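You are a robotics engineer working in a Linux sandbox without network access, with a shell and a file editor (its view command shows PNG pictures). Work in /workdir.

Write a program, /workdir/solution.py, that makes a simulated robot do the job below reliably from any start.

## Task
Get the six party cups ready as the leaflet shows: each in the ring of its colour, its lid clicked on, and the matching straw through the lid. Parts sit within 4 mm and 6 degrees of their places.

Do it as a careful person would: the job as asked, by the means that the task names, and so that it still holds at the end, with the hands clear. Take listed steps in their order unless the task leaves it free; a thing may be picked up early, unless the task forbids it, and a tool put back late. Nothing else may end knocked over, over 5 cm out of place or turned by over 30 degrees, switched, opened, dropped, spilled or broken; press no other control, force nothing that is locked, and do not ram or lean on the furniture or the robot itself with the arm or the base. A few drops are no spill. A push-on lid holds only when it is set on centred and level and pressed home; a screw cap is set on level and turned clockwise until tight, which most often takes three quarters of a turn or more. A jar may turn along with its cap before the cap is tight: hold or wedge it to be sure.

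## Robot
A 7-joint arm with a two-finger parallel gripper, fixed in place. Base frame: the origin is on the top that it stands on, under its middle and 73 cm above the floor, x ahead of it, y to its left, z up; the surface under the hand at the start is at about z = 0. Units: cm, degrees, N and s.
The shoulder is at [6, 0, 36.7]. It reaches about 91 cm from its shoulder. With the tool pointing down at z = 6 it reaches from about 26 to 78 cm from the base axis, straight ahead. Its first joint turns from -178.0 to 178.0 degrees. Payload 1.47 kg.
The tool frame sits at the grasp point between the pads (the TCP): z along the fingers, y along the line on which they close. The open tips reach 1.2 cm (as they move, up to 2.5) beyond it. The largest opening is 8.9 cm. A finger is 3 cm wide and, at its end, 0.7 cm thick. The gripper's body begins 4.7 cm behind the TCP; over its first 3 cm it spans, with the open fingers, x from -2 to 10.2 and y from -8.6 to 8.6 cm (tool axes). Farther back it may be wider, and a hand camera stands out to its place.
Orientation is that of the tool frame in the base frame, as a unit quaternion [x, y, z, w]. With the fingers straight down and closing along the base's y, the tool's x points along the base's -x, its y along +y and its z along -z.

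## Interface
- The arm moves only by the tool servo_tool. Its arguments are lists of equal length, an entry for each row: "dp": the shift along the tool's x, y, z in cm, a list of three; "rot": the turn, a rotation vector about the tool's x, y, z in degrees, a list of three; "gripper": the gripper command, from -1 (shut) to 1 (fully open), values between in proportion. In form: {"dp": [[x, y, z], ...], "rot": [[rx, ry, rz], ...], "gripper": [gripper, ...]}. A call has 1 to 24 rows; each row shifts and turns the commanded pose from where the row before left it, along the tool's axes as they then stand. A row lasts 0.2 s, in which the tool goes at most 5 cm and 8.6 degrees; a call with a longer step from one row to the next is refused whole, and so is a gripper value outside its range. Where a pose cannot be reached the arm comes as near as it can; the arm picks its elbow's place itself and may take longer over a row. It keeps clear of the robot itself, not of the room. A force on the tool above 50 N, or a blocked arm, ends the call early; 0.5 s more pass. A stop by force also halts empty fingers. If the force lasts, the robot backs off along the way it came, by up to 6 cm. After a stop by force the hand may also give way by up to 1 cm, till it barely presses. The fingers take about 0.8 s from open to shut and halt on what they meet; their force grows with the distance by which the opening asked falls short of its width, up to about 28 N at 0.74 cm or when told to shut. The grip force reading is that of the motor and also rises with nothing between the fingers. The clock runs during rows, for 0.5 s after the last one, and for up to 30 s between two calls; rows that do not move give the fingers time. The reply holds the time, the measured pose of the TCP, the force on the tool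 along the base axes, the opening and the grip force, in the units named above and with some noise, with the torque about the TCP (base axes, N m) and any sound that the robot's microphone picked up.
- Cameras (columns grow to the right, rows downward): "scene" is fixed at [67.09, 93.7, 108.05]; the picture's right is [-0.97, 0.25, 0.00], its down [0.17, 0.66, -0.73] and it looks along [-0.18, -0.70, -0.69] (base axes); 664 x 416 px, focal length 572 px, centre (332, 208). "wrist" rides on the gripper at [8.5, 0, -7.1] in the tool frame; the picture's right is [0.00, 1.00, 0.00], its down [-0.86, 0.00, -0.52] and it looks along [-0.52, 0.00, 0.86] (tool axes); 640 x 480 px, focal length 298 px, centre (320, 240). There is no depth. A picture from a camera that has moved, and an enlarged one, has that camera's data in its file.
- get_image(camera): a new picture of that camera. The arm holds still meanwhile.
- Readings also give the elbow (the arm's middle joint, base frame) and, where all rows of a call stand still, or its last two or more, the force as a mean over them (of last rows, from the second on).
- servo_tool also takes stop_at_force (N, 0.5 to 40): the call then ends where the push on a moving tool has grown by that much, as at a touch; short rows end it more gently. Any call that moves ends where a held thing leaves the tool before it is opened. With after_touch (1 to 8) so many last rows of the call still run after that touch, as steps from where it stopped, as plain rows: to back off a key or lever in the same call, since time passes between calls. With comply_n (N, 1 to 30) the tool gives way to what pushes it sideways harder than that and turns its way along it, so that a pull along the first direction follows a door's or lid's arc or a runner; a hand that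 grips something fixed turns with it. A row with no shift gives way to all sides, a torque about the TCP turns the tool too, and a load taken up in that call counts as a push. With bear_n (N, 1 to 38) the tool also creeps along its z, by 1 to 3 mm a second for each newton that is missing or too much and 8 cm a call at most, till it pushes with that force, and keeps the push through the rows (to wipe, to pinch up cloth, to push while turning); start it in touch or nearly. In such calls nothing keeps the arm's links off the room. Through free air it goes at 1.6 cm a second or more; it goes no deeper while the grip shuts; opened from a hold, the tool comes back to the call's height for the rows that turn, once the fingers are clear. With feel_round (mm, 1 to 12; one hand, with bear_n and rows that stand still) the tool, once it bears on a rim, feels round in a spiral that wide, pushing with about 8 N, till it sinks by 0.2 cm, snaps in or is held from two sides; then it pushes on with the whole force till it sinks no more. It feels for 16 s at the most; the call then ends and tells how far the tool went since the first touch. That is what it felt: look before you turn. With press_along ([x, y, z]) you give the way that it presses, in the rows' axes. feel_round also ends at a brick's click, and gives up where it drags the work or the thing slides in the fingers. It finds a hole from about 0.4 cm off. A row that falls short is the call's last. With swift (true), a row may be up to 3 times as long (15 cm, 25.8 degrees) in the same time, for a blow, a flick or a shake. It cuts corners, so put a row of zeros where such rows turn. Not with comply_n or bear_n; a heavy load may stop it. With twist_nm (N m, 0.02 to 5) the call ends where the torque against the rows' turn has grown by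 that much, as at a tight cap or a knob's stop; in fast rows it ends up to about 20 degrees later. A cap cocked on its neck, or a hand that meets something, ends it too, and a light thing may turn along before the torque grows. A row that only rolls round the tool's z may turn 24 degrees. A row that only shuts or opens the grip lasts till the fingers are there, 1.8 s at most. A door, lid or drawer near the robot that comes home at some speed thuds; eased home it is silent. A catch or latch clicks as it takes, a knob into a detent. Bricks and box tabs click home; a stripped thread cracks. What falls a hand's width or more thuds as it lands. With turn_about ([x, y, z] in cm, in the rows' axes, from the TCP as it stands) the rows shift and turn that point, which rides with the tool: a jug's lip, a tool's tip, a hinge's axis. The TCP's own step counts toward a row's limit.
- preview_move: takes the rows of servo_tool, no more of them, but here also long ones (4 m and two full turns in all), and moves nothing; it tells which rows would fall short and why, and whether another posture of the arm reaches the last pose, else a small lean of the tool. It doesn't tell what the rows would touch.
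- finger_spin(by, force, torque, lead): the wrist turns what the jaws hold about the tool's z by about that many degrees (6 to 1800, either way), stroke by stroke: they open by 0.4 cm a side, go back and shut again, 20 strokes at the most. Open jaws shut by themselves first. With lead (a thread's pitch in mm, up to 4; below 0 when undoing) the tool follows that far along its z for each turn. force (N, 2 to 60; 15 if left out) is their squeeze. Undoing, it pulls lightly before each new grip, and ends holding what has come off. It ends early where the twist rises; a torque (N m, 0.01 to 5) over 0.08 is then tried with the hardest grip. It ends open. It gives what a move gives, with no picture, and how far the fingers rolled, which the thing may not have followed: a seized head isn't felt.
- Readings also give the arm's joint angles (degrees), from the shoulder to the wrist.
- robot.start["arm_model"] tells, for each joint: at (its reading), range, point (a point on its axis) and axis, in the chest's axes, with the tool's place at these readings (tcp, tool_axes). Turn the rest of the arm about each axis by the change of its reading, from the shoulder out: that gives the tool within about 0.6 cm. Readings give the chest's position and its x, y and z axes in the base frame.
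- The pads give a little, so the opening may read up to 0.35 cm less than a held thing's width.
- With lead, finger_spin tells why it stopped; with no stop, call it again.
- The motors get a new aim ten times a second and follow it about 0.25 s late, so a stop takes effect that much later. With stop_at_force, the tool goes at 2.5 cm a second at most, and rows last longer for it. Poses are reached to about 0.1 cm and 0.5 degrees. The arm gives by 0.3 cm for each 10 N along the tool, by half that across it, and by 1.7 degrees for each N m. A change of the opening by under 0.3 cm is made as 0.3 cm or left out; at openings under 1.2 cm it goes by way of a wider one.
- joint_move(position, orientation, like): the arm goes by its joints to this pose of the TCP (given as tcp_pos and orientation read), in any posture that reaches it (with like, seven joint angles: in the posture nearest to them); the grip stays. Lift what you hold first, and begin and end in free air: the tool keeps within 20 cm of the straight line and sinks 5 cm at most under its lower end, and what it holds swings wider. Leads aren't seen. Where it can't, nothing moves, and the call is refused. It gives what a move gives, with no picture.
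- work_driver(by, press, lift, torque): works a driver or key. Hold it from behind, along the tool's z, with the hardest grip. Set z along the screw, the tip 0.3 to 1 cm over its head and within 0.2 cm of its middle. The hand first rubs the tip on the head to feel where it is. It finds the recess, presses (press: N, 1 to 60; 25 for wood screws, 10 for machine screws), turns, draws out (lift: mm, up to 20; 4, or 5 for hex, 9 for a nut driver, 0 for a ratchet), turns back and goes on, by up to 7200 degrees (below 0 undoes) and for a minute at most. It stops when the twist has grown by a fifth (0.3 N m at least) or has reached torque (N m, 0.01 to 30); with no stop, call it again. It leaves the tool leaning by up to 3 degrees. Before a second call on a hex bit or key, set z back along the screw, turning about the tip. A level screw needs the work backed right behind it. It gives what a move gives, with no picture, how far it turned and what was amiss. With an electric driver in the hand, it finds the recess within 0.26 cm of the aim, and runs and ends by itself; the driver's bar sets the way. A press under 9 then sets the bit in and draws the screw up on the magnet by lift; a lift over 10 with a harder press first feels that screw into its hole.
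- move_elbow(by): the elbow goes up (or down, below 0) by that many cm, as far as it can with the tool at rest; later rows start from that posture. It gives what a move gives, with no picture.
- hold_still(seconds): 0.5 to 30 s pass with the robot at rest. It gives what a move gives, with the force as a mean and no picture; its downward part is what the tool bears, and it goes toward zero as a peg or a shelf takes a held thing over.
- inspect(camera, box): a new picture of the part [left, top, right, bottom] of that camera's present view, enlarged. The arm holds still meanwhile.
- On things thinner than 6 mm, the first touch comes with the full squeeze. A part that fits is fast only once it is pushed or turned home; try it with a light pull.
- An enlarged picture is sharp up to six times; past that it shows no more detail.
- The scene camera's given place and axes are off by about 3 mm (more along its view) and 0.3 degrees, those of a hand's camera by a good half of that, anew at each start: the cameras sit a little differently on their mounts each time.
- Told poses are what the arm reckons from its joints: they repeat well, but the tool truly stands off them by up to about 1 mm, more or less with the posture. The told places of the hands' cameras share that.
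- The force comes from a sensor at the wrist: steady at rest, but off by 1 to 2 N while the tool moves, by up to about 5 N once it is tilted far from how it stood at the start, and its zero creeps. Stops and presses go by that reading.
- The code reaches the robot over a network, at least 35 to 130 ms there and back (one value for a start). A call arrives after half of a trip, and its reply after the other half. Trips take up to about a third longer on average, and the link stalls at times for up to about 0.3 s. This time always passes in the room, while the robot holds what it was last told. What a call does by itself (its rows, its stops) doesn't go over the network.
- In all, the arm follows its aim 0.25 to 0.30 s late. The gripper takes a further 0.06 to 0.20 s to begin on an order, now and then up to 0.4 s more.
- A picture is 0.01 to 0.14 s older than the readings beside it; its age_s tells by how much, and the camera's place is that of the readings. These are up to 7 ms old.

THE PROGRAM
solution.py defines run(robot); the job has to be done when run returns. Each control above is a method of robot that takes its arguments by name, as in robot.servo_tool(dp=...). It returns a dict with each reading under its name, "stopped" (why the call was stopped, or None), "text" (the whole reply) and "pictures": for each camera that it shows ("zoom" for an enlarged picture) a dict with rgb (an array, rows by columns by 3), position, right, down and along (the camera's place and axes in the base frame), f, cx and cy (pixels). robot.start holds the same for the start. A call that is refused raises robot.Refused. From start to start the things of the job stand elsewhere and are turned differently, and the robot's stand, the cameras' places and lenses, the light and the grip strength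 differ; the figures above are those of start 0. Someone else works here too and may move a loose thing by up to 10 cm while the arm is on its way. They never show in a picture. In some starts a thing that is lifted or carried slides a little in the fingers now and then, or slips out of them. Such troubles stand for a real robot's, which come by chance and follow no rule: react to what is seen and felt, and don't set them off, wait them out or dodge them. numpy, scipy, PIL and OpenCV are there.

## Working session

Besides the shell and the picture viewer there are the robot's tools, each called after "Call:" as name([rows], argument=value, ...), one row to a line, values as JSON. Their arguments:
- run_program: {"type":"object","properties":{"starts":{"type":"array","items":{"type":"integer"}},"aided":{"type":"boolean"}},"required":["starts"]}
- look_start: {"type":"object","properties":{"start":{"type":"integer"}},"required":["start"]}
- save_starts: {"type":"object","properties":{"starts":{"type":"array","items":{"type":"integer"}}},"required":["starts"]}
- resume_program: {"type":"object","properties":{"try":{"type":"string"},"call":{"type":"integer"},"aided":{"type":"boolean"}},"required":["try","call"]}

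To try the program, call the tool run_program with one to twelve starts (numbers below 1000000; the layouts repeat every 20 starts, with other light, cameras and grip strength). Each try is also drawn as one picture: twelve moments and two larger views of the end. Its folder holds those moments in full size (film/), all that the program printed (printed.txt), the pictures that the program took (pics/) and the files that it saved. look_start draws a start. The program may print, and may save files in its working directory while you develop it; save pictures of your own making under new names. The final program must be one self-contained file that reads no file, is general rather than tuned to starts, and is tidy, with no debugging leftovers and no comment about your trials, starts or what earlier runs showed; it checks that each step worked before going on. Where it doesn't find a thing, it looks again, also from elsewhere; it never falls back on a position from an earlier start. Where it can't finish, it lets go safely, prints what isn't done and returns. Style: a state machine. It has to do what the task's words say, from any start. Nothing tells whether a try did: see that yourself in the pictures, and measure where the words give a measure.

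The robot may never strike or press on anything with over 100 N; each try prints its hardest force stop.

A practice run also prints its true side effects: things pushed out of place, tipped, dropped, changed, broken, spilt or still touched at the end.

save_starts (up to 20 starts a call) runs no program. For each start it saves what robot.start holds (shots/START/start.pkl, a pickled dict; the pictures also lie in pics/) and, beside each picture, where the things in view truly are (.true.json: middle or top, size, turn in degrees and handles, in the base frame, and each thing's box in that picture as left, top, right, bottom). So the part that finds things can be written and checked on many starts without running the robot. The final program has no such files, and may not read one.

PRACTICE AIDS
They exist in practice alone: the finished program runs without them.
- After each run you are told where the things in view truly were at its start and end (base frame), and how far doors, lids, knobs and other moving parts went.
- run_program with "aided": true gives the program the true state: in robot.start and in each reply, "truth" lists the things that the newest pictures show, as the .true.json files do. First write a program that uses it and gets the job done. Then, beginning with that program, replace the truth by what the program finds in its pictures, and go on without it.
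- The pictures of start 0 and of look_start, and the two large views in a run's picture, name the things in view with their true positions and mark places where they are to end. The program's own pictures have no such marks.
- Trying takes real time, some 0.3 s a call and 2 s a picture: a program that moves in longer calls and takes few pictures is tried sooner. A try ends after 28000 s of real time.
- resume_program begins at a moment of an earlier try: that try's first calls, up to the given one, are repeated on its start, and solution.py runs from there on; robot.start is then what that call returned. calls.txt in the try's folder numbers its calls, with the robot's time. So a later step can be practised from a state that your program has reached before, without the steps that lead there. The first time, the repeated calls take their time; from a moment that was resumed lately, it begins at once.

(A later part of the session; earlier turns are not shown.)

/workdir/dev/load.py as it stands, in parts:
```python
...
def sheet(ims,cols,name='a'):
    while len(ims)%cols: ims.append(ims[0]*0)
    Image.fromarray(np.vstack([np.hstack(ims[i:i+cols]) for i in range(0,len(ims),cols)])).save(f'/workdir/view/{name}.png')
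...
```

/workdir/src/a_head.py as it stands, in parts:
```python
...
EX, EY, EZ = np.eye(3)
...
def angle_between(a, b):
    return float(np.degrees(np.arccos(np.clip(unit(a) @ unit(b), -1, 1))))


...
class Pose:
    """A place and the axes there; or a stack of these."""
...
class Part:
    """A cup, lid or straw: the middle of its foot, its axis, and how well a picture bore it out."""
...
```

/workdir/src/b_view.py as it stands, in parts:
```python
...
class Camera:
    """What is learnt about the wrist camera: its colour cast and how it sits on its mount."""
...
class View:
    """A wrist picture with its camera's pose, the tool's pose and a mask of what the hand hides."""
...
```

```bash
cd /workdir && cat src/d_plan.py src/e_scene.py src/f_hand.py
```

```text
# ---------------------------------------------------------------- the arm and what it may hit

class Arm:
    """The arm's kinematics, for many poses at once, in the posture with the elbow up."""

    def __init__(self, start):
        model = start["arm_model"]
        chest = Pose(np.array(start["chest position"]), np.array(start["chest axes"]).T)
        self.rest = np.array(model["at"])
        self.points = chest.to_base(model["point"])
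        self.axes = unit(np.array(model["axis"]) @ chest.R.T)
        self.tool = Pose(chest.to_base(model["tcp"]), chest.R @ np.array(model["tool_axes"]).T)
        self.skews = np.array([np.cross(np.eye(3), axis) for axis in self.axes])

    def forward(self, joints):
        """The tool's poses, and a point on each joint's axis with that axis."""
        R, shift = np.tile(np.eye(3), (len(joints), 1, 1)), np.zeros((len(joints), 3))
        points, axes = [], []
        for point, axis, skew, angle in zip(self.points, self.axes, self.skews, np.radians(joints - self.rest).T):
            points.append(R @ point + shift)
            axes.append(R @ axis)
            R = R @ (np.eye(3) + np.sin(angle)[:, None, None] * skew + (1 - np.cos(angle))[:, None, None] * (skew @ skew))
            shift = points[-1] - R @ point
        return Pose(R @ self.tool.p + shift, R @ self.tool.R), np.stack(points, 1), np.stack(axes, 1)

    def solve(self, poses):
        """Joint angles, joint places and strain for these poses; the strain is endless out of reach."""
        polar = to_polar(poses)
        joints = np.tile([0.0, 10, 0, 120, 0, 50, 0], (len(polar), 1))
        joints[:, 0], joints[:, 6] = polar[:, 1], -polar[:, 3]
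        ease = np.array([1, 1, 0.1, 1, 1, 1, 1])
        for _ in range(16):
            tool, points, axes = self.forward(joints)
            miss = np.hstack([poses.p - tool.p, 20 * np.radians(turn_of(poses.R @ tool.R.swapaxes(1, 2)))])
            slopes = np.concatenate([np.cross(axes, tool.p[:, None] - points), 20 * axes], 2) * ease[:, None]
            step = np.degrees(slopes @ np.linalg.solve(slopes.swapaxes(1, 2) @ slopes + np.eye(6), miss[..., None]))[..., 0]
            joints += ease * step / np.maximum(np.abs(step).max(1, keepdims=True) / 25, 1)
        stretch = np.linalg.norm(points[:, 4] - SHOULDER, axis=1)
        strain = (excess(stretch, 59.5, 63.8) + excess(joints[:, 3], 166, 178) + excess(-joints[:, 1], 45, 65)
                  + excess(np.abs(joints[:, 4]), 30, 110) + excess(np.abs(joints[:, 6]), 140, 170)
                  + excess(np.abs(joints[:, 2]), 5, 40))
        return joints, points, np.where(np.linalg.norm(miss, axis=1) < 0.2, strain, np.inf)


def excess(value, free, limit):
    """A cost that is nil up to free, grows to 2 at the limit and is endless past it."""
    share = np.maximum((value - free) / (limit - free), 0)
    return np.where(share > 1, np.inf, 2 * share ** 2)


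def to_polar(poses):
    """Poses as radius and bearing about the first axis, height, the camera's side and the tool's tilt."""
    x, y = (poses.p - SHOULDER)[..., 0], (poses.p - SHOULDER)[..., 1]
    azimuth = np.degrees(np.arctan2(y, x))
    local = turn(np.multiply.outer(-azimuth, EZ)) @ poses.R @ TOOL_DOWN
    up = local[..., 2]
    tilt = unit(np.cross(EZ, up)) * np.degrees(np.arccos(np.clip(up[..., 2:], -1, 1)))
    side = turn_of(turn(-tilt) @ local)[..., 2]
    return np.stack([np.hypot(x, y), azimuth, poses.p[..., 2], side, tilt[..., 0], tilt[..., 1]], -1)


def from_polar(polar):
    radius, azimuth, z, side, tilt_x, tilt_y = np.moveaxis(np.asarray(polar, float), -1, 0)
    swing = turn(np.multiply.outer(azimuth, EZ))
    tilt = turn(np.stack([tilt_x, tilt_y, 0 * z], -1))
    place = SHOULDER * [1, 1, 0] + radius[..., None] * swing[..., 0] + z[..., None] * EZ
    return Pose(place, swing @ tilt @ turn(np.multiply.outer(side, EZ)) @ TOOL_DOWN)


@dataclass
class Solid:
    """A box of three half sizes, or a cylinder along its z of a radius and a half height."""
    pose: Pose
    half: tuple

    def distance(self, points):
        local = np.abs(self.pose.to_local(points))
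        if len(self.half) == 2:
            local = np.stack([np.hypot(local[..., 0], local[..., 1]), local[..., 2]], -1)
        beyond = local - self.half
        return np.linalg.norm(np.maximum(beyond, 0), axis=-1) + np.minimum(beyond.max(-1), 0)


def upright(centre, half, yaw=0.0):
    return Solid(Pose(np.asarray(centre, float), turn(yaw * EZ)), half)


def part_solids(part):
    pieces = {"cup": [(0, CUP_HEIGHT / 2, (CUP_RIM + CUP_FOOT) / 2), (CUP_HEIGHT / 2, CUP_HEIGHT, CUP_RIM)],
              "lid": [(0, LID_DISC, LID_RADIUS), (LID_DISC, LID_HEIGHT, HUB_RADIUS)],
              "straw": [(0, STRAW_LENGTH, STRAW_RADIUS)]}[part.kind]
    axes = align(EZ, part.axis)
    return [Solid(Pose(part.at((low + high) / 2), axes), (radius, (high - low) / 2)) for low, high, radius in pieces]


STAND = [upright((0.15, 4.2, 8.4), (13.65, 17.3, 1.7)), upright((6, 0, 11.3), (6.8, 1.3)),
         upright((6, 0, 19), (5.8, 9)), upright((6, 0, 35), (8.5, 9)), upright((-10.8, 16.7, 60), (4, 50))]


def hand_balls(gap):
    """Balls (x, y, z, radius) that cover the hand, in the tool frame."""
    tip, half = tip_reach(gap), gap / 2
    finger = [(x, half + 0.4, tip - z, 0.45) for x in (-1.1, 0, 1.1) for z in (0.45, 1.5, 2.5, 3.5)]
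    finger += [(x, half + y, tip - z, radius) for x in (-0.6, 0.6)
               for y, z, radius in ((1.1, 4.6, 1.05), (1.8, 5.3, 1.2), (2.6, 6.1, 1.55))]
    finger += [(0, half / 2 + 3.05, tip / 2 - 7.6, 1.8), (0, 2.0, -12, 3.2), (-4.4, 1, -13, 1.7), (-4.4, 1, -15, 1.7)]
    finger += [(0, y, z, 2.25) for y in (1, 3) for z in (-6.7, -9)]
    middle = [(0, 0, z, 4.4) for z in (-14, -17, -21, -25)]
    camera = [(9.1, 0, -8.1, 2.25), (6.8, 0, -10, 1.3), (4.8, 0, -11.6, 1.3)]
    return np.vstack([finger, np.array(finger) * [1, -1, 1, 1], middle, camera])


def part_balls(part):
    if part.kind == "straw":
        return np.c_[part.at(np.linspace(0.4, STRAW_LENGTH, 16)), np.full(16, 0.45)]
    rings = [(0.45, LID_RADIUS)] if part.kind == "lid" else zip((0.45, 2.3, 4.3, 6.3, 8.1), np.linspace(CUP_FOOT, CUP_RIM, 5))
    centres = np.vstack([circle(part.at(height), part.axis, radius - 0.4, 14)[0] for height, radius in rings])
    return np.c_[centres, np.full(len(centres), 0.45)]


def crowding(poses, balls, solids, wanted, least):
    """For each pose, a cost of the balls' nearness to the solids; endless where they come within least."""
    centres = poses.p[:, None] + balls[:, :3] @ poses.R.swapaxes(1, 2)
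    size = (np.linalg.norm(balls[:, :3], axis=1) + balls[:, 3]).max()
    cost = np.zeros(len(centres))
    for solid in solids:
        near = solid.distance(poses.p) < size + wanted
        if near.any():
            cost[near] += excess(-(solid.distance(centres[near]) - balls[:, 3]).min(1), -wanted, -least)
    return cost


# ---------------------------------------------------------------- planning

def nominal_hold(kind, lean):
    """A part in the tool frame as it is to be held, with the fingers at this angle to its axis."""
    sine, cosine = np.sin(np.radians(lean)), np.cos(np.radians(lean))
    if kind == "lid":
        aside = np.clip(-2.0 * sine, -0.7, 0.7)
        height, point = LID_DISC + 0.17 + (1.5 - abs(aside)) * abs(sine), (aside, 0, tip_reach(2 * HUB_RADIUS))
    elif kind == "cup":
        height, point = CUP_HEIGHT - 0.6, (0, 0, 0.3)
    else:
        height, point = STRAW_LENGTH - 1.4, (0, 0, 0.6)
    axis = np.array([sine, 0, -cosine])
    return Part(kind, None, point - height * axis, axis)


def poses_for(held, goal, yaws):
    """Tool poses that make a held part coincide with a goal, with the camera on the side of each yaw."""
    level = align(TOOL_DOWN @ held.axis, EZ) @ TOOL_DOWN
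    R = align(EZ, goal.axis) @ turn(np.multiply.outer(yaws, EZ)) @ level
    return Pose(goal.foot - R @ held.foot, R)


def aside_for_look(held, poses):
    """The level shift that brings what is under a held part into the camera's view."""
    lean = np.degrees(np.arctan2(held.axis[0], -held.axis[2]))
    distance = max({"cup": 3.5, "lid": 4.0, "straw": 2.0}[held.kind] + lean / 11, 0)
    return -distance * unit(np.cross(poses.R[..., 1], -EZ))


def straight(start, end, step=3.5):
    """Poses along a straight line, without the first, with shorter steps at both ends."""
    swing = turn_of(end.R @ start.R.T)
    shares = eased(max(np.linalg.norm(end.p - start.p) / step, np.linalg.norm(swing) / 7))
    return Pose(start.p + np.outer(shares, end.p - start.p), turn(np.outer(shares, swing)) @ start.R)


def eased(steps):
    count = int(np.ceil(steps))
    weights = np.r_[0.5, np.ones(count - 1), 0.5] if count > 1 else np.ones(1)
    return np.cumsum(weights) / weights.sum()


def polar_path(corners):
    """Poses along the lines between polar corners, without the first."""
    rows = []
    for start, end in zip(corners, corners[1:]):
        change = end - start
        length = np.linalg.norm([change[0], np.radians(change[1]) * max(start[0], end[0]), change[2]])
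        swing = abs(change[1] + change[3]) + np.linalg.norm(change[4:]) + abs(change[1]) * np.radians(np.hypot(*end[4:]) + np.hypot(*start[4:]))
        if length > 0.01 or swing > 0.01 or not rows:
            rows.append(start + np.outer(eased(max(length / 3.8, swing / 7.5)), change))
    return from_polar(np.vstack(rows))


@dataclass
class Grasp:
    """How to take a part: the hold, the camera's side, and the way out in the tool frame."""
    hold: Part
    yaw: float
    way_out: np.ndarray
    cost: float

    def pose(self, part):
        return poses_for(self.hold, part, self.yaw)


class Planner:
    """Chooses grasps, viewpoints and routes that the arm reaches with room to spare."""

    def __init__(self, arm, scene):
        self.arm, self.scene = arm, scene
        self.chance = np.random.default_rng(0)
        self.whim = 0.0

    def strain(self, poses):
        """The cost of the arm's posture, and of its forearm's nearness to the tall things."""
        _, points, strain = self.arm.solve(poses)
        forearm = np.stack([points[:, 3] + share * (points[:, 4] - points[:, 3]) for share in (0.4, 0.7, 1.0)], 1)
        for solid in self.scene.furniture():
            strain = strain + excess(-solid.distance(forearm).min(1), -9.0, -6.0)
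        return strain

    def side_cost(self, poses):
        return 0.12 * (to_polar(poses)[:, 3] / 90) ** 2 + self.whim * self.chance.random(len(poses.p))

    def grasps(self, part, lean):
        """The best grasp of a part at this lean."""
        hold, solids = nominal_hold(part.kind, lean), self.scene.solids(without=[part])
        yaws = np.degrees(np.arctan2(part.axis[1], part.axis[0])) + np.arange(0, 360, 7.5)
        poses = poses_for(hold, part, yaws)
        hand = hand_balls(OPENING[part.kind])
        cost = self.side_cost(poses) + self.strain(poses) + self.strain(poses.backed(STANDOFF))
        cost += np.max([crowding(poses.backed(back), hand, solids, 2.2, 0.3) for back in (0, 2.5, 5, STANDOFF)], 0)
        shares = (0.0,) if part.kind == "straw" or lean == 0 else (0.0, 1.0, 1.5)
        ways = [unit(hold.axis + share * (-EZ - hold.axis)) for share in shares]
        loaded = np.vstack([hand_balls(WIDTH[part.kind]), part_balls(hold)])
        lifts = np.array([np.max([crowding(poses.moved(poses.R @ way * rise), loaded, solids, 2.0, 0.2)
                                  for rise in np.linspace(RACK_TOP + 0.5 if part.kind == "straw" else 2.5, STANDOFF, 3)], 0)
                          for way in ways])
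        best = int(np.argmin(cost + lifts.min(0)))
        return Grasp(hold, yaws[best], ways[lifts[:, best].argmin()], float(cost[best] + lifts[:, best].min()))

    def placing(self, held, goal):
        """The best side for the camera while a held part is put at its goal, and the cost of it."""
        yaws = bearing(goal.foot) + np.arange(-165, 166, 7.5)
        poses = poses_for(held, goal, yaws)
        above = poses.moved(self.scene.clear_rise(goal) * EZ)
        look = above.moved(aside_for_look(held, above))
        under = [part for part in self.scene.placed.values() if apart(part.foot, goal.foot) < CUP_RIM]
        hand, solids = hand_balls(OPENING[held.kind]), self.scene.solids(without=under)
        cost = self.side_cost(poses) + np.max([self.strain(each) for each in (poses, above, look)], 0)
        cost += np.max([crowding(each, hand, solids, 2.2, 0.3) for each in (poses, poses.moved(3 * EZ), above, look)], 0)
        cost += crowding(look, part_balls(held), solids, 1.5, 0.5)
        return yaws[cost.argmin()], float(cost.min())

    def grasp(self, part, goal):
        """The grasp that serves best both for taking a part and for putting it at its goal."""
        best = None
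        for lean in sorted(range(-60, 61, 5), key=abs):
            price = LEAN_PRICE[part.kind] * (abs(lean) / 20) ** 1.5 + (max(-lean - 25, 0) / 8) ** 2
            if best and price > best.cost:
                continue
            grasp = self.grasps(part, lean)
            grasp.cost += price
            if grasp.cost < (best.cost if best else np.inf):
                grasp.cost += self.placing(grasp.hold, goal)[1]
                if grasp.cost < (best.cost if best else np.inf):
                    best = grasp
        if best is None:
            raise Trouble(f"there is no room to grasp the {part.name}")
        return best

    def viewpoint(self, point, distance, side=0.0, lean=0.0, held=None):
        """A pose from which the camera sees a point, as near as can be to this side and lean."""
        sides, leans = (grid.ravel() for grid in np.meshgrid(np.arange(-150, 151, 15), np.arange(-30, 51, 10)))
        R = tool_axes(bearing(point) + sides, leans)
        balls = self.balls(FULL_GAP, held)
        for farther in (0, 5, 10, 16):
            poses = Pose(point - R @ (CAMERA_AT + (distance + farther) * LINE_OF_SIGHT), R)
            cost = ((sides - side) / 70) ** 2 + ((leans - lean) / 22) ** 2 + self.whim * self.chance.random(len(R))
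            cost += self.strain(poses) + crowding(poses, balls, self.scene.solids(), 5.0, 2.5)
            if np.isfinite(cost.min()):
                return poses[cost.argmin()]
        raise Trouble("there is no place to look from")

    @staticmethod
    def balls(gap, held):
        return np.vstack([hand_balls(gap), part_balls(held)]) if held else hand_balls(gap)

    def route(self, start, end, gap, held=None):
        """Up, round the robot and down: the lowest such path that keeps well clear."""
        first, last = to_polar(start), to_polar(end)
        balls, solids = self.balls(gap, held), self.scene.solids()
        ends = max(crowding(pose[None], balls, solids, 3.0, -1.0)[0] for pose in (start, end))
        best, best_cost = None, np.inf
        for rise in (None, 0, 3, 6, 10, 14, 19, 25):
            for radii in ((0, 99), (27, 99), (30, 48)):
                corners = [first, last]
                if rise is not None:
                    height = min(max(first[2], last[2]) + rise, max(first[2], last[2], 46))
                    corners[1:1] = [np.r_[np.clip(c[0], *radii), c[1], height, c[3:]] for c in (first, last)]
                path = polar_path(corners)
                dense = Pose(np.vstack([path.p, (path.p[1:] + path.p[:-1]) / 2]), np.vstack([path.R, path.R[1:]]))
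                cost = 0.02 * len(path.p) + self.whim * self.chance.random()
                if cost < best_cost:
                    nearness = crowding(dense, balls, solids, 3.0, -1.0)
                    cost += 6 * max(nearness.max() - ends, 0) + 0.6 * nearness.sum()
                if cost < best_cost and np.isfinite(crowding(dense, balls, solids, 1.0, 0.1).max()):
                    cost += self.strain(path).max()
                    if cost < best_cost:
                        best, best_cost = path, cost
        if best is None:
            raise Trouble("there is no clear route")
        return best


# ---------------------------------------------------------------- what is known of the table

class Scene:
    """The fixtures, the loose parts, and the parts that have been put in the carrier."""

    def __init__(self):
        self.carrier = self.rack = self.leaflet = None
        self.loose = []
        self.placed = {}

    def goal(self, kind, colour):
        """Where a part belongs, given what already stands under it."""
        height = {"cup": CARRIER_FLOOR, "lid": LID_SEATED, "straw": STRAW_SEATED}[kind]
        under = self.placed.get(({"lid": "cup", "straw": "lid"}.get(kind), colour))
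        centre = under.top if under else self.carrier.slot(colour)
        return Part(kind, None if kind == "lid" else colour, np.r_[centre[:2], height], EZ)

    def clear_rise(self, goal):
        """How far above its goal a part hangs while the place is looked at."""
        return {"cup": 10.5, "lid": 5.0, "straw": 17.0}[goal.kind]

    def parts(self):
        return self.loose + list(self.placed.values())

    def move_carrier(self, carrier):
        """Take a new pose of the carrier, with all that stands in it."""
        old, new = (Pose(each.at(0, 0, 0), turn(each.yaw * EZ)) for each in (self.carrier, carrier))
        self.placed = {step: part.seen_from(old).carried_by(new) for step, part in self.placed.items()}
        self.carrier = carrier

    def backdrop(self, view):
        """A mask of the carrier's top, whose rings have the parts' colours."""
        x, y = CARRIER_HALF
        return view.outline([np.array([self.carrier.at(a, b, CARRIER_TOP) for a in (-x, x) for b in (-y, y)])])

    def furniture(self):
        """The leaflet, the wall behind it and the wall past the rack's far end."""
        if self.leaflet is None:
            return []
        leaflet, slope = self.leaflet, np.radians(LEAFLET_SLOPE)
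        depth, height = LEAFLET_HEIGHT * np.cos(slope), LEAFLET_HEIGHT * np.sin(slope)
        sheet = Pose(leaflet.at(depth / 2 + 1, 0, height / 2), turn(leaflet.yaw * EZ) @ turn(-LEAFLET_SLOPE * EY))
        side = np.sign(heading(leaflet.yaw + 90)[:2] @ (self.rack.centre - leaflet.centre))
        return [Solid(sheet, (LEAFLET_HEIGHT / 2 + 0.8, LEAFLET_WIDTH / 2 + 0.5, 1.5)),
                upright(leaflet.at(depth + 20, 0, 0), (20, 200, 200), leaflet.yaw),
                upright(self.rack.at(0, side * 55, 0), (200, 20, 200), self.rack.yaw)]

    def solids(self, without=()):
        solids = STAND + self.furniture() + [upright((0, 0, -20), (200, 200, 20))]
        if self.carrier:
            solids.append(upright(self.carrier.at(0, 0, 0), CARRIER_HALF + (CARRIER_TOP,), self.carrier.yaw))
        if self.rack:
            solids.append(upright(self.rack.at(0, 0, 0), (1.6, 14.0, RACK_TOP), self.rack.yaw))
        return solids + [solid for part in self.parts() if part not in without for solid in part_solids(part)]


# ---------------------------------------------------------------- the robot's controls

class Hand:
    """Moves, grips and looks, and keeps the latest readings."""

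    def __init__(self, robot, arm):
        self.robot, self.arm = robot, arm
        self.camera = Camera()
        self.asked = FULL_GAP
        self.heard = ""
        self.note(robot.start)
        eye = told_pose(robot.start["pictures"]["wrist"])
        self.behind_eye = Pose(eye.to_local(self.pose.p), eye.R.T @ self.pose.R)

    def note(self, reply):
        self.pose = Pose(np.array(reply["tcp_pos"], float), Rotation.from_quat(reply["orientation"]).as_matrix())
        self.gap, self.stopped = reply["finger_gap"], reply["stopped"]
        self.force = np.array(reply.get("mean force", reply["wrist_force"]), float)
        self.joints = np.array(reply["joint angles"], float)
        self.heard += " ".join(line for line in reply["text"].splitlines() if line.startswith("heard"))

    def rows(self, path, still):
        """The rows that lead from the present pose along a path and then stand still."""
        p, R = np.vstack([self.pose.p, path.p]), np.vstack([self.pose.R[None], path.R])
        back, rest = R[:-1].swapaxes(1, 2), np.zeros((still, 3))
        return {"dp": np.vstack([(back @ np.diff(p, axis=0)[..., None])[..., 0], rest]).tolist(),
                "rot": np.vstack([turn_of(back @ R[1:]), rest]).tolist(),
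                "gripper": [2 * self.asked / FULL_GAP - 1] * (len(path.p) + still)}

    def servo(self, path, still=1, **options):
        self.note(self.robot.servo_tool(**self.rows(path, still), **options))

    def follow(self, path):
        """Go along a path through free air, and keep the elbow up on the way."""
        for piece in np.array_split(np.arange(len(path.p)), -(-len(path.p) // 18)):
            if self.falls_short(path[piece]):
                self.raise_elbow(0.0)
                if self.falls_short(path[piece]):
                    raise Trouble("the arm cannot follow the route")
            self.servo(path[piece])
            if self.stopped:
                raise Trouble(f"the move was stopped: {self.stopped}")
            if np.linalg.norm(self.pose.p - path.p[piece[-1]]) > 1.0:
                raise Trouble("the arm fell short")
            self.raise_elbow(5.0)

    def falls_short(self, path):
        return "would fall short" in self.robot.preview_move(**self.rows(path, 0))

    def raise_elbow(self, slack):
        """Swing the elbow back up if it has drifted aside by more than slack."""
        best = self.arm.solve(self.pose[None])[1][0, 3]
        elbow = self.arm.forward(self.joints[None])[1][0, 3]
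        if np.linalg.norm(elbow - best) > slack:
            self.note(self.robot.move_elbow(by=30))

    def glide(self, target, step=2.5):
        """Go straight to a pose nearby."""
        path = straight(self.pose, target, step)
        for piece in np.array_split(np.arange(len(path.p)), -(-len(path.p) // 22)):
            self.servo(path[piece])
            if self.stopped:
                raise Trouble(f"the move was stopped: {self.stopped}")
        if np.linalg.norm(self.pose.p - target.p) > 0.8:
            raise Trouble("the arm fell short")

    def settle(self, target, point, tolerance):
        """Go to a pose and correct what is left over at this point of the tool."""
        self.glide(target)
        for _ in range(3):
            miss = target.to_base(point) - self.pose.to_base(point)
            if np.linalg.norm(miss) < tolerance:
                break
            self.glide(self.pose.moved(0.7 * miss))

    def feel(self, target, force, step=0.5):
        """Go straight toward a pose until something is touched; tells whether it was."""
        path = straight(self.pose, target, max(step, np.linalg.norm(target.p - self.pose.p) / 21))
        self.servo(path, stop_at_force=force)
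        return bool(self.stopped)

    def nudge(self, shift):
        """Shift the arm's aim, also under load, and read the force at rest."""
        self.servo(self.pose.moved(shift)[None], still=3)

    def grip(self, opening):
        self.asked = opening
        self.servo(self.pose[None])

    def swing_to(self, pose):
        """Go by the joints to a pose in free air, into the posture with the elbow up."""
        self.note(self.robot.joint_move(position=pose.p.tolist(), orientation=Rotation.from_matrix(pose.R).as_quat().tolist(),
                                        like=self.arm.solve(pose[None])[0][0].tolist()))

    def shoot(self):
        """A picture, with the tool's pose and the fingers' gap at that moment."""
        picture = self.robot.get_image(camera="wrist")["pictures"]["wrist"]
        eye = told_pose(picture)
        self.pose = Pose(eye.to_base(self.behind_eye.p), eye.R @ self.behind_eye.R)
        return picture, self.pose, self.gap

    def look(self):
        return View(*self.shoot(), self.camera)
```

```bash
cd /workdir && cat src/g_job.py src/z_debug.py dev/load.py dev/replay.py; cat solution.py | tail -60
```

```text
# ---------------------------------------------------------------- the job

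SURVEY_RADIUS, SURVEY_HEIGHT = 38.0, 40.0
SURVEY = ((-70, -90), (-25, -90), (20, -90), (45, 90), (0, 90), (-45, 90))
CALIBRATION = ((120, 0), (40, 10), (-40, -10), (-120, 0))
ENTRY = {"cup": CARRIER_TOP + 0.8, "lid": CARRIER_FLOOR + CUP_HEIGHT + 0.6, "straw": LID_SEATED + LID_HEIGHT + 0.6}
MOST_TROUBLES = 8


def pixels(view, part, spans):
    """Search spans given in cm, as pixels at a part."""
    return np.maximum(np.array(spans) * view.scale(part.middle), 2)


class Job:
    """The state machine: each state is a method that returns the next state."""

    def __init__(self, robot):
        arm = Arm(robot.start)
        self.robot, self.hand, self.scene = robot, Hand(robot, arm), Scene()
        self.planner = Planner(arm, self.scene)
        self.step = self.part = self.grasp = self.held = self.goal = self.yaw = None
        self.troubles = Counter()

    def run(self):
        state = self.wake
        while state:
            try:
                state = state()
            except (Trouble, self.robot.Refused) as trouble:
                state = self.recover(trouble)

    def travel(self, pose):
        self.hand.follow(self.planner.route(self.hand.pose, pose, self.hand.gap, self.held))

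    # Getting to know the table.

    def wake(self):
        hand = self.hand
        hand.glide(hand.pose.moved(max(SURVEY_HEIGHT - 2 - hand.pose.p[2], 0.5) * EZ))
        hand.swing_to(from_polar([SURVEY_RADIUS, bearing(hand.pose.p), SURVEY_HEIGHT, 0, 0, 0]))
        return self.survey

    def survey(self):
        hand, scene = self.hand, self.scene
        shots = []
        for azimuth, side in SURVEY:
            hand.follow(polar_path([to_polar(hand.pose), np.array([SURVEY_RADIUS, azimuth, SURVEY_HEIGHT, side, 0, 0])]))
            shots.append(hand.shoot())
        hand.camera.balance([shot[0] for shot in shots])
        self.overview = [View(*shot, hand.camera) for shot in shots]
        self.map_table()
        return self.calibrate

    def map_table(self):
        scene, views = self.scene, self.overview
        scene.carrier = fit_carrier(views, search_carrier(views, (35, 0), 50))
        scene.rack, straws = search_rack(views, (25, -30), 50)
        scene.leaflet = search_leaflet(views, scene.rack)
        lids = distinct([lid for view in views for lid in detect_lids(view, scene.rack.centre, 35) if lid.score > 0.72], 4)
        cups = []
        for colour in COLOURS:
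            found = [cup for view in views for cup in detect_cups(view, colour, scene.backdrop(view)) if cup.score > 0.3]
            cups += distinct(found, 3)[:1]
        scene.loose = cups + lids[:6] + straws

    def calibrate(self):
        views = []
        for side, lean in CALIBRATION:
            self.travel(self.planner.viewpoint(self.scene.carrier.at(0, 0, CARRIER_TOP), 28, side, lean))
            views.append(self.hand.look())
        carrier = calibrate(views, self.scene.carrier, self.hand.camera)
        for view in self.overview:
            view.remount(self.hand.camera.mount)
        self.map_table()
        self.scene.carrier = carrier
        return self.choose

    # Taking a part.

    def choose(self):
        left = [(kind, colour) for kind in KINDS for colour in COLOURS if (kind, colour) not in self.scene.placed]
        if not left:
            return self.park
        self.step = left[0]
        self.goal = self.scene.goal(*self.step)
        parts = [part for part in self.scene.loose if part.name == self.goal.name]
        if not parts:
            raise Trouble(f"no {self.goal.name} is to be seen")
        self.part = min(parts, key=lambda part: apart(part.foot, self.goal.foot))
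        return self.approach

    def approach(self):
        hand, part = self.hand, self.part
        self.grasp = self.planner.grasp(part, self.goal)
        hand.asked = OPENING[part.kind]
        self.travel(self.grasp.pose(part).backed(STANDOFF))
        seen = self.locate(hand.look(), part)
        moved = np.linalg.norm(seen.middle - part.middle) > 1.2 or angle_between(seen.axis, part.axis) > 6
        part.foot, part.axis = seen.foot, seen.axis
        return self.approach if moved else self.take

    def locate(self, view, part):
        others = [other for other in self.scene.parts() if other is not part and apart(other.foot, part.foot) < 18]
        if part.kind == "straw":
            grid = level_grid(part.foot, 1.6, 0.1, 0.0)
            response = straw_response([view], part.colour, grid)
            guess = part.placed(grid.reshape(-1, 3)[response.argmax()] + MAT_TOP * EZ, EZ)
            seen = fit_part([view], guess, (0.5, 0.5, 0.05), 1.0, pixels(view, guess, (0.4, 0.25, 0, 0)), others=others, floor=RACK_TOP + 0.5)
        elif part.kind == "lid":
            guesses = [lid for lid in detect_lids(view, part.foot, 2, most=3) if apart(lid.foot, part.foot) < 4] + [part]
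            seen = max((fit_part([view], guess, (0.5, 0.5, 0.15), 5, pixels(view, guess, (0.35, 0.2, 0, 0)), others=others)
                        for guess in guesses), key=lambda lid: lid.score)
        else:
            guesses = detect_cups(view, part.colour, self.scene.backdrop(view)) + [part]
            seen = max((fit_part([view], guess, (1, 1, 0.25), 8, pixels(view, guess, (0.8, 0.5, 0.25, 0, 0)), others=others)
                        for guess in guesses), key=lambda cup: cup.score)
        if seen.score < 0.3:
            raise Trouble(f"the {part.name} is not where it was")
        return seen

    def take(self):
        hand, part = self.hand, self.part
        pose = self.grasp.pose(part)
        hand.settle(pose.backed(4.5), np.zeros(3), 0.15)
        if hand.feel(pose, 6.0):
            hand.glide(pose.backed(STANDOFF))
            raise Trouble(f"the fingers met something at the {part.name}")
        hand.settle(pose, np.zeros(3), 0.15)
        hand.grip(SQUEEZE[part.kind])
        self.held = part.seen_from(hand.pose.moved((part.middle - hand.pose.p) @ hand.pose.R[:, 1] * hand.pose.R[:, 1]))
        self.scene.loose.remove(part)
        if not self.holding():
            raise Trouble(f"the fingers missed the {part.name}")
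        hand.glide(hand.pose.moved(hand.pose.R @ self.grasp.way_out * STANDOFF), 2.0)
        return self.carry

    def holding(self):
        low, high = {"cup": (5.33, 6.0), "lid": (2.4, 3.0), "straw": (0.52, 1.0)}[self.held.kind]
        return low < self.hand.gap < high

    # Putting it in its place.

    def pose_at(self, height):
        """The tool's pose with the held part over its goal and its foot at this height."""
        return poses_for(self.held, self.goal.placed(np.r_[self.goal.foot[:2], height], EZ), self.yaw)

    def carry(self):
        self.goal = self.scene.goal(*self.step)
        self.yaw, cost = self.planner.placing(self.held, self.goal)
        if not np.isfinite(cost):
            raise Trouble(f"there is no room to put the {self.held.name} in its place")
        above = self.pose_at(self.goal.foot[2] + self.scene.clear_rise(self.goal))
        self.travel(above.moved(aside_for_look(self.held, above)))
        view = self.hand.look()
        self.check_hold(view)
        self.check_carrier(view)
        if self.held.kind != "cup":
            self.check_placed(view, KINDS[KINDS.index(self.held.kind) - 1], self.step[1])
        before, self.goal = self.goal, self.scene.goal(*self.step)
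        return self.carry if apart(before.foot, self.goal.foot) > 1.0 else self.line_up

    def check_hold(self, view):
        """Measure how the held part sits in the fingers."""
        guess = self.held.carried_by(view.tool)
        pivot = float(np.clip((view.tool.p + view.tool.R[:, 2] - guess.foot) @ guess.axis, 0, guess.length))
        spans = pixels(view, guess, (0.6, 0.35, 0.2, 0, 0))
        seen = fit_part([view], guess, (0.2, 0.1, 0.4), 3, spans, pivot, view.tool.R)
        if seen.score < 0.3 or not self.holding():
            raise Trouble(f"the {self.held.name} is not in the fingers")
        self.held = seen.seen_from(view.tool)

    def in_hand(self, view):
        return [self.held.carried_by(view.tool)] if self.held else []

    def check_carrier(self, view):
        carrier = fit_carrier([view], self.scene.carrier, self.scene.parts() + self.in_hand(view))
        if carrier.score < 0.5:
            raise Trouble("the carrier is not where it was")
        self.scene.move_carrier(carrier)

    def check_placed(self, view, kind, colour):
        """Measure a part that stands in the carrier."""
        part = self.scene.placed[kind, colour]
        others = [other for other in self.scene.placed.values() if other is not part and apart(other.foot, part.foot) < 13
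                  and (apart(other.foot, part.foot) > 3 or other.top[2] > part.top[2])] + self.in_hand(view)
        floor = {"cup": CARRIER_TOP + 0.3, "lid": None, "straw": LID_SEATED + LID_HEIGHT + 0.2}[kind]
        pivot = LID_SEATED + LID_HEIGHT - STRAW_SEATED if kind == "straw" else part.length
        spread = (0.1, 0.1, 0.5) if kind == "straw" else (0.3, 0.3, 0.06)
        seen = fit_part([view], part, spread, 1.5, pixels(view, part, (0.5, 0.3, 0, 0)), pivot, others=others, floor=floor)
        if seen.score < 0.3:
            raise Trouble(f"the {part.name} is not in its place")
        self.scene.placed[kind, colour] = seen

    def line_up(self):
        hand, kind = self.hand, self.held.kind
        hand.glide(self.pose_at(self.held.carried_by(hand.pose).foot[2]))
        hand.glide(self.pose_at(ENTRY[kind] + 1.0))
        self.check_hold(hand.look())
        hand.settle(self.pose_at(ENTRY[kind]), self.held.foot, 0.15 if kind == "cup" else 0.08)
        return {"cup": self.set_cup, "lid": self.press_lid, "straw": self.thread_straw}[kind]

    def foot_height(self):
        return self.held.carried_by(self.hand.pose).foot[2]

    def set_cup(self):
        hand = self.hand
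        if not hand.feel(self.pose_at(CARRIER_FLOOR + 0.4), 5.0):
            hand.feel(self.pose_at(CARRIER_FLOOR - 0.3), 3.0, 0.12)
        if self.foot_height() > CARRIER_FLOOR + 0.45:
            raise Trouble("the cup does not go down into its ring")
        return self.release

    def press_lid(self):
        hand = self.hand
        hand.nudge(np.zeros(3))
        idle, hand.heard = hand.force, ""
        hand.feel(self.pose_at(LID_SEATED - 0.3), 4.0, 0.2)
        if self.foot_height() > LID_RESTING + 0.3:
            raise Trouble("the lid catches on the cup's rim")
        start, pushed, drift = hand.pose.p, np.zeros(3), np.zeros(3)
        for _ in range(14):
            load = hand.force - idle
            if load[2] > (30 if "snap" in hand.heard else 40) or "snap" in hand.heard:
                break
            drift = 0.5 * drift + (0.7 * (start - hand.pose.p) + 0.012 * load) * [1, 1, 0]
            shift = drift.clip(-0.2, 0.2) - 0.25 * EZ
            hand.nudge(shift)
            pushed += shift
        if pushed[2] < 0:
            hand.nudge(pushed * (hand.pose.p[2] - start[2] - pushed[2]) / pushed[2])
        if "snap" not in hand.heard:
            raise Trouble("the lid did not click")
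        return self.release

    def thread_straw(self):
        hand = self.hand
        hand.feel(self.pose_at(ENTRY["straw"] - 2.5), 4.0, 0.3)
        before = self.held
        self.check_hold(hand.look())
        if hand.stopped or self.foot_height() > ENTRY["straw"] - 1.7:
            raise Trouble("the straw missed the hole")
        hand.feel(self.pose_at(STRAW_SEATED), 4.0)
        return self.release

    def release(self):
        hand, (kind, colour) = self.hand, self.step
        hand.grip(OPENING[kind])
        self.held, self.scene.placed[self.step] = None, self.goal
        hand.glide(hand.pose.moved(STANDOFF * EZ))
        self.check_placed(hand.look(), kind, colour)
        return self.choose

    def park(self):
        self.travel(self.planner.viewpoint(self.scene.carrier.at(0, 0, LID_SEATED), 34))
        self.hand.look()
        print("All six cups are ready.")

    def recover(self, trouble):
        print("Trouble:", trouble)
        self.hand.look()
        return None


def run(robot):
    Job(robot).run()


# ================================================================ development only
import pickle as _pk, time as _time, copy as _copy, traceback as _tb
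np.set_printoptions(precision=2, suppress=True, linewidth=200)
_LOG = open("trace.txt", "w"); _LOOKS = []; _G = {}
def _say(*a):
    print(*a, file=_LOG); _LOG.flush()
class _Spy:
    def __init__(s, robot): s._r = robot; s.start = robot.start; s.Refused = robot.Refused; s.n = 0; s.truth = robot.start.get("truth", []); s.clock = 0
    def __getattr__(s, k):
        def call(**kw):
            s.n += 1
            try: r = getattr(s._r, k)(**kw)
            except s._r.Refused as e:
                _say("   #%d %s REFUSED %s" % (s.n, k, e)); raise
            s.truth = r.get("truth", s.truth) if k == "get_image" else s.truth; s.clock = r.get("clock", s.clock)
            if k == "preview_move":
                if "would fall short" in r: _say("   #%d preview %s" % (s.n, r["text"]))
            elif k != "get_image":
                extra = [l for l in r["text"].split("\n") if l.split(":")[0] not in ("clock", "tcp_pos", "orientation", "wrist_force", "torque", "finger_gap", "gripper_force", "joint angles", "elbow", "chest position", "chest axes", "mean force") and not l.startswith(("joints allow", "out of reach, appr") if k == "move_elbow" else "joints allow")]
                _say("   #%d %s n%d t%.0f p%s F%s g%.2f/%.1f q%s %s" % (s.n, k[:5], len(kw.get("dp", [])), r["clock"], np.array(r["tcp_pos"]), np.array(r.get("mean force", r["wrist_force"])).round(1), r["finger_gap"], r["gripper_force"], np.int32(np.round(r["joint angles"])), " | ".join(extra)[:200]))
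            return r
        return call
def _true(part):
    name = {"cup": "party cup", "lid": "cup lid", "straw": "party straw"}[part.kind]
    ts = [t for t in _G["spy"].truth if t["name"] == name]
    if not ts: return ""
    t = min(ts, key=lambda t: np.linalg.norm(part.middle - t["centre"]))
    return "err %s true tilt %s" % (part.middle - t["centre"], t["tilt"])
def _show(part): return "%s %s tilt %.1f s%.2f" % (part.name, part.foot, part.tilt, part.score)
_shoot = Hand.shoot
def _shoot2(self):
    out = _shoot(self); job = _G["job"]
    _LOOKS.append(_copy.deepcopy(dict(n=_G["spy"].n, state=_G["state"], step=job.step, tool=(out[1].p, out[1].R), gap=out[2], gains=self.camera.gains, mount=self.camera.mount, truth=_G["spy"].truth,
        held=job.held and vars(job.held), loose=[vars(p) for p in job.scene.loose], placed={k: vars(p) for k, p in job.scene.placed.items()},
        fixtures=[f and vars(f) for f in (job.scene.carrier, job.scene.rack, job.scene.leaflet)])))
    _say("   #%d picture" % _G["spy"].n)
    return out
Hand.shoot = _shoot2
def _wrap_method(name, after):
    old = getattr(Job, name)
    def new(self, *a, **k):
        out = old(self, *a, **k); _say("  ", name, after(self, out, *a)); return out
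    setattr(Job, name, new)
_wrap_method("locate", lambda j, out, *a: _show(out) + " " + _true(out))
_wrap_method("check_hold", lambda j, out, view, *a: _show(j.held) + " axis %s " % (j.held.axis * 57.3) + _true(j.held.carried_by(view.tool)))
_wrap_method("check_carrier", lambda j, out, *a: "%s %.1f s%.2f" % (j.scene.carrier.centre, j.scene.carrier.yaw, j.scene.carrier.score))
_wrap_method("check_placed", lambda j, out, view, k, c, *a: _show(j.scene.placed[k, c]) + " " + _true(j.scene.placed[k, c]))
def _state(name):
    old = getattr(Job, name)
    def new(self, *a, **k):
        _G["state"] = name; _say("==", name, self.step, *a, "cpu %.0f" % _time.process_time())
        out = old(self, *a, **k)
        if name == "calibrate": _say("  ", self.scene.carrier, self.scene.rack, self.scene.leaflet, *["\n   " + _show(p) for p in self.scene.loose])
        if name == "calibrate": _say("  ", self.scene.carrier, self.hand.camera.mount)
        if name == "approach": _say("   grasp lean %.0f yaw %.0f cost %.2f" % (np.degrees(np.arcsin(self.grasp.hold.axis[0])), self.grasp.yaw, self.grasp.cost))
        return out
    setattr(Job, name, new)
for _n in ("wake", "survey", "calibrate", "choose", "approach", "take", "carry", "line_up", "set_cup", "press_lid", "thread_straw", "release", "park", "recover", "search", "review", "give_up", "put_down", "rescue", "find_carrier"):
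    if hasattr(Job, _n): _state(_n)
def run(robot):
    _G["spy"] = _Spy(robot); _G["job"] = Job(_G["spy"])
    try: _G["job"].run()
    except Exception: _say(_tb.format_exc()); print(_tb.format_exc()[-600:])
    finally: _pk.dump(_LOOKS, open("looks.pkl", "wb"))
from common import *
import glob,time
for f in sorted(glob.glob('/workdir/src/[a-h]_*.py')): exec(compile(open(f).read(),f,'exec'))
np.set_printoptions(precision=2,suppress=True,linewidth=220)
def draw(view,edges,scale=2,im=None,col=(0,255,0)):
    if im is None: im=cv2.resize(np.uint8(np.clip(view.rgb**0.8*255,0,255)),None,fx=scale,fy=scale,interpolation=cv2.INTER_CUBIC)
    for e in edges:
        for uv,s in zip(view.project(e.points),e.shown):
            if s: cv2.circle(im,tuple(np.int32(np.clip(uv*scale-0.5,-5000,5000)*16)),12,col,-1,cv2.LINE_AA,4)
    return im
def views_of(D):
    cam=Camera(); cam.gains,cam.mount=pickle.load(open('/workdir/dev/cal.pkl','rb'))[D['name']]
    return [View(p,Pose(p['tcp'],Rotation.from_quat(p['quat']).as_matrix()),8.88,cam) for p in D['pics']]
def crop(view,part,size=320,half=None,edges=None,text=''):
    c=view.project(part.middle); half=half or view.scale(part.middle)*max(part.length*0.55,4.2); k=size/2/half
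    M=np.float32([[k,0,size/2-k*(c[0]-.5)-.5],[0,k,size/2-k*(c[1]-.5)-.5]])
    im=cv2.warpAffine(np.uint8(np.clip(view.rgb,0,1)**0.75*255),M,(size,size),flags=cv2.INTER_CUBIC)
    for e in (part_edges(view,part) if edges is None else edges):
        for uv,s in zip(view.project(e.points),e.shown):
            if s: cv2.circle(im,tuple(np.int32(np.clip((uv-c)*k+size/2-0.5,-5000,5000)*16)),11,(0,255,255),-1,cv2.LINE_AA,4)
    cv2.putText(im,text,(3,12),0,0.4,(255,255,0),1)
    return im
def sheet(ims,cols,name='a'):
    while len(ims)%cols: ims.append(ims[0]*0)
    Image.fromarray(np.vstack([np.hstack(ims[i:i+cols]) for i in range(0,len(ims),cols)])).save(f'/workdir/view/{name}.png')
def colour_at(V,c):
    return max(COLOURS,key=lambda k:sum(float(sample(v.shade(k),v.project(np.array([c])))[0]) for v in V))
from load import *
class FakeHand:
    def __init__(s,gap): s.gap=gap
def looks(prefix):
    d=glob.glob(f'/workdir/runs/{prefix}')[0]
    L=pickle.load(open(d+'/looks.pkl','rb')); fs=sorted(glob.glob(d+'/pics/*_wrist.png'),key=lambda f:int(f.split('/')[-1].split('_')[0]))[1:]
    if len(fs)!=len(L): print('mismatch',len(fs),len(L))
    for l,f in zip(L,fs): l['file']=f
    last=L[-1]
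    for l in L: l['gains']=last['gains']; l['mount']=last['mount']
    return L
def view_of(l):
    cam=Camera(); cam.gains,cam.mount=l['gains'],l['mount']
    return View(loadpic(l['file']),Pose(*l['tool']),l['gap'],cam)
def job_of(l):
    j=Job.__new__(Job); j.scene=sc=Scene(); j.hand=FakeHand(l['gap']); j.step=l['step']
    sc.carrier,sc.rack,sc.leaflet=[f and Fixture(**f) for f in l['fixtures']]
    sc.loose=[Part(**p) for p in l['loose']]; sc.placed={k:Part(**p) for k,p in l['placed'].items()}
    j.held=l['held'] and Part(**l['held'])
    return j
def true_err(l,part):
    name={"cup":"party cup","lid":"cup lid","straw":"party straw"}[part.kind]
    ts=[t for t in l['truth'] if t['name']==name]
    if not ts: return np.full(3,np.nan),-1
    t=min(ts,key=lambda t:np.linalg.norm(part.middle-t['centre'])); return part.middle-t['centre'],t['tilt']
def hits(view,part,size=420,span=2,text='',half=None):
    """crop with the model's edge points: green where borne out, red where not"""
    c=view.project(part.middle); half=half or view.scale(part.middle)*max(part.length*0.55,4.6); k=size/2/half
    M=np.float32([[k,0,size/2-k*(c[0]-.5)-.5],[0,k,size/2-k*(c[1]-.5)-.5]])
    im=cv2.warpAffine(np.uint8(np.clip(view.rgb,0,1)**0.7*255),M,(size,size),flags=cv2.INTER_CUBIC)
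    for e in part_edges(view,part):
        t,n,w,u=find_edge(view,e,span); uv=view.project(e.points); miss=np.abs(np.sum((uv-t)*n,1))
        for a,b,c2,m in zip(uv,w,u,miss):
            if c2: cv2.circle(im,tuple(np.int32(np.clip((a-c)*k+size/2-0.5,-5000,5000)*16)),18,(0,255,255) if b>0.5 and m<1.25 else (255,255,255) if m<1.25 and b>0.1 else (255,0,255),-1,cv2.LINE_AA,4)
    cv2.putText(im,text,(3,12),0,0.4,(255,255,0),1)
    return im
            raise Trouble("the lid catches on the cup's rim")
        start, pushed, drift = hand.pose.p, np.zeros(3), np.zeros(3)
        for _ in range(14):
            load = hand.force - idle
            if load[2] > (30 if "snap" in hand.heard else 40) or "snap" in hand.heard:
                break
            drift = 0.5 * drift + (0.7 * (start - hand.pose.p) + 0.012 * load) * [1, 1, 0]
            shift = drift.clip(-0.2, 0.2) - 0.25 * EZ
            hand.nudge(shift)
            pushed += shift
        if pushed[2] < 0:
            hand.nudge(pushed * (hand.pose.p[2] - start[2] - pushed[2]) / pushed[2])
        if "snap" not in hand.heard:
            raise Trouble("the lid did not click")
        return self.release

    def thread_straw(self):
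        hand = self.hand
        hand.feel(self.pose_at(ENTRY["straw"] - 2.5), 4.0, 0.3)
        before = self.held
        self.check_hold(hand.look())
        if hand.stopped or self.foot_height() > ENTRY["straw"] - 1.7:
            raise Trouble("the straw missed the hole")
        hand.feel(self.pose_at(STRAW_SEATED), 4.0)
        return self.release

    def release(self):
        hand, (kind, colour) = self.hand, self.step
        hand.grip(OPENING[kind])
        self.held, self.scene.placed[self.step] = None, self.goal
        hand.glide(hand.pose.moved(STANDOFF * EZ))
        self.check_placed(hand.look(), kind, colour)
        return self.choose

    def park(self):
        self.travel(self.planner.viewpoint(self.scene.carrier.at(0, 0, LID_SEATED), 34))
        self.hand.look()
        print("All six cups are ready.")

    def recover(self, trouble):
        print("Trouble:", trouble)
        self.hand.look()
        return None


def run(robot):
    Job(robot).run()

def run(robot):
    import pickle
    j=Job(robot); j.wake(); j.survey(); j.calibrate(); out=[]
    lid=min([p for p in j.scene.loose if p.kind=='lid'],key=lambda p:apart(p.foot,(24.4,-23.8)))
    cup=[p for p in j.scene.loose if p.name=='red cup'][0]
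    for part,d,poses in ((lid,17,((120,0),(60,-20),(0,20),(-60,-25),(-130,0))),(cup,22,((130,0),(40,-25),(-40,20),(-130,-20)))):
        for side,lean in poses:
            j.travel(j.planner.viewpoint(part.middle,d,side,lean)); v=j.hand.look()
            c=v.project(part.middle); h=v.scale(part.middle)*(3.8 if part is lid else 6.2)
            z=robot.inspect(camera='wrist',box=[int(c[0]-h*4/3),int(c[1]-h),int(c[0]+h*4/3),int(c[1]+h)])['pictures']['zoom']
            out.append(dict(pic=z,tool=(v.tool.p,v.tool.R),part=vars(part),gains=j.hand.camera.gains,mount=j.hand.camera.mount))
    pickle.dump(out,open('zooms.pkl','wb'))
```

```bash
cd /workdir/dev && cat > t8.py <<'EOF'
from replay import *
Z=pickle.load(open('/workdir/runs/010_start0/zooms.pkl','rb'))
V=[]
for z in Z:
    cam=Camera(); cam.gains,cam.mount=z['gains'],z['mount']
    V.append(View(z['pic'],Pose(*z['tool']),8.88,cam))
print([v.rgb.shape for v in V])
ims=[cv2.resize(np.uint8(np.clip(v.rgb,0,1)**0.9*255),(800,600),interpolation=cv2.INTER_CUBIC) for v in V[:4]]
sheet(ims,2)
print(Z[0]['part'])
for v in V[:5]:
    p=Part(**Z[0]['part']); print(angle_between(v.eye.p-p.middle,EZ), np.linalg.norm(v.eye.p-p.middle))
EOF
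python3 t8.py
```

```text
[(480, 640, 3), (480, 640, 3), (480, 640, 3), (480, 640, 3), (480, 640, 3), (480, 640, 3), (480, 640, 3), (480, 640, 3), (480, 640, 3)]
{'kind': 'lid', 'colour': None, 'foot': array([ 24.45, -23.57,   0.6 ]), 'axis': array([-0.01,  0.01,  1.  ]), 'score': 0.927621525826214}
30.996631749528305 17.104056232100504
51.23561810384148 17.146634236959862
11.033366697747041 17.17882215916755
50.869884981512655 17.12335694411122
31.356629491168402 17.192802627705824
```

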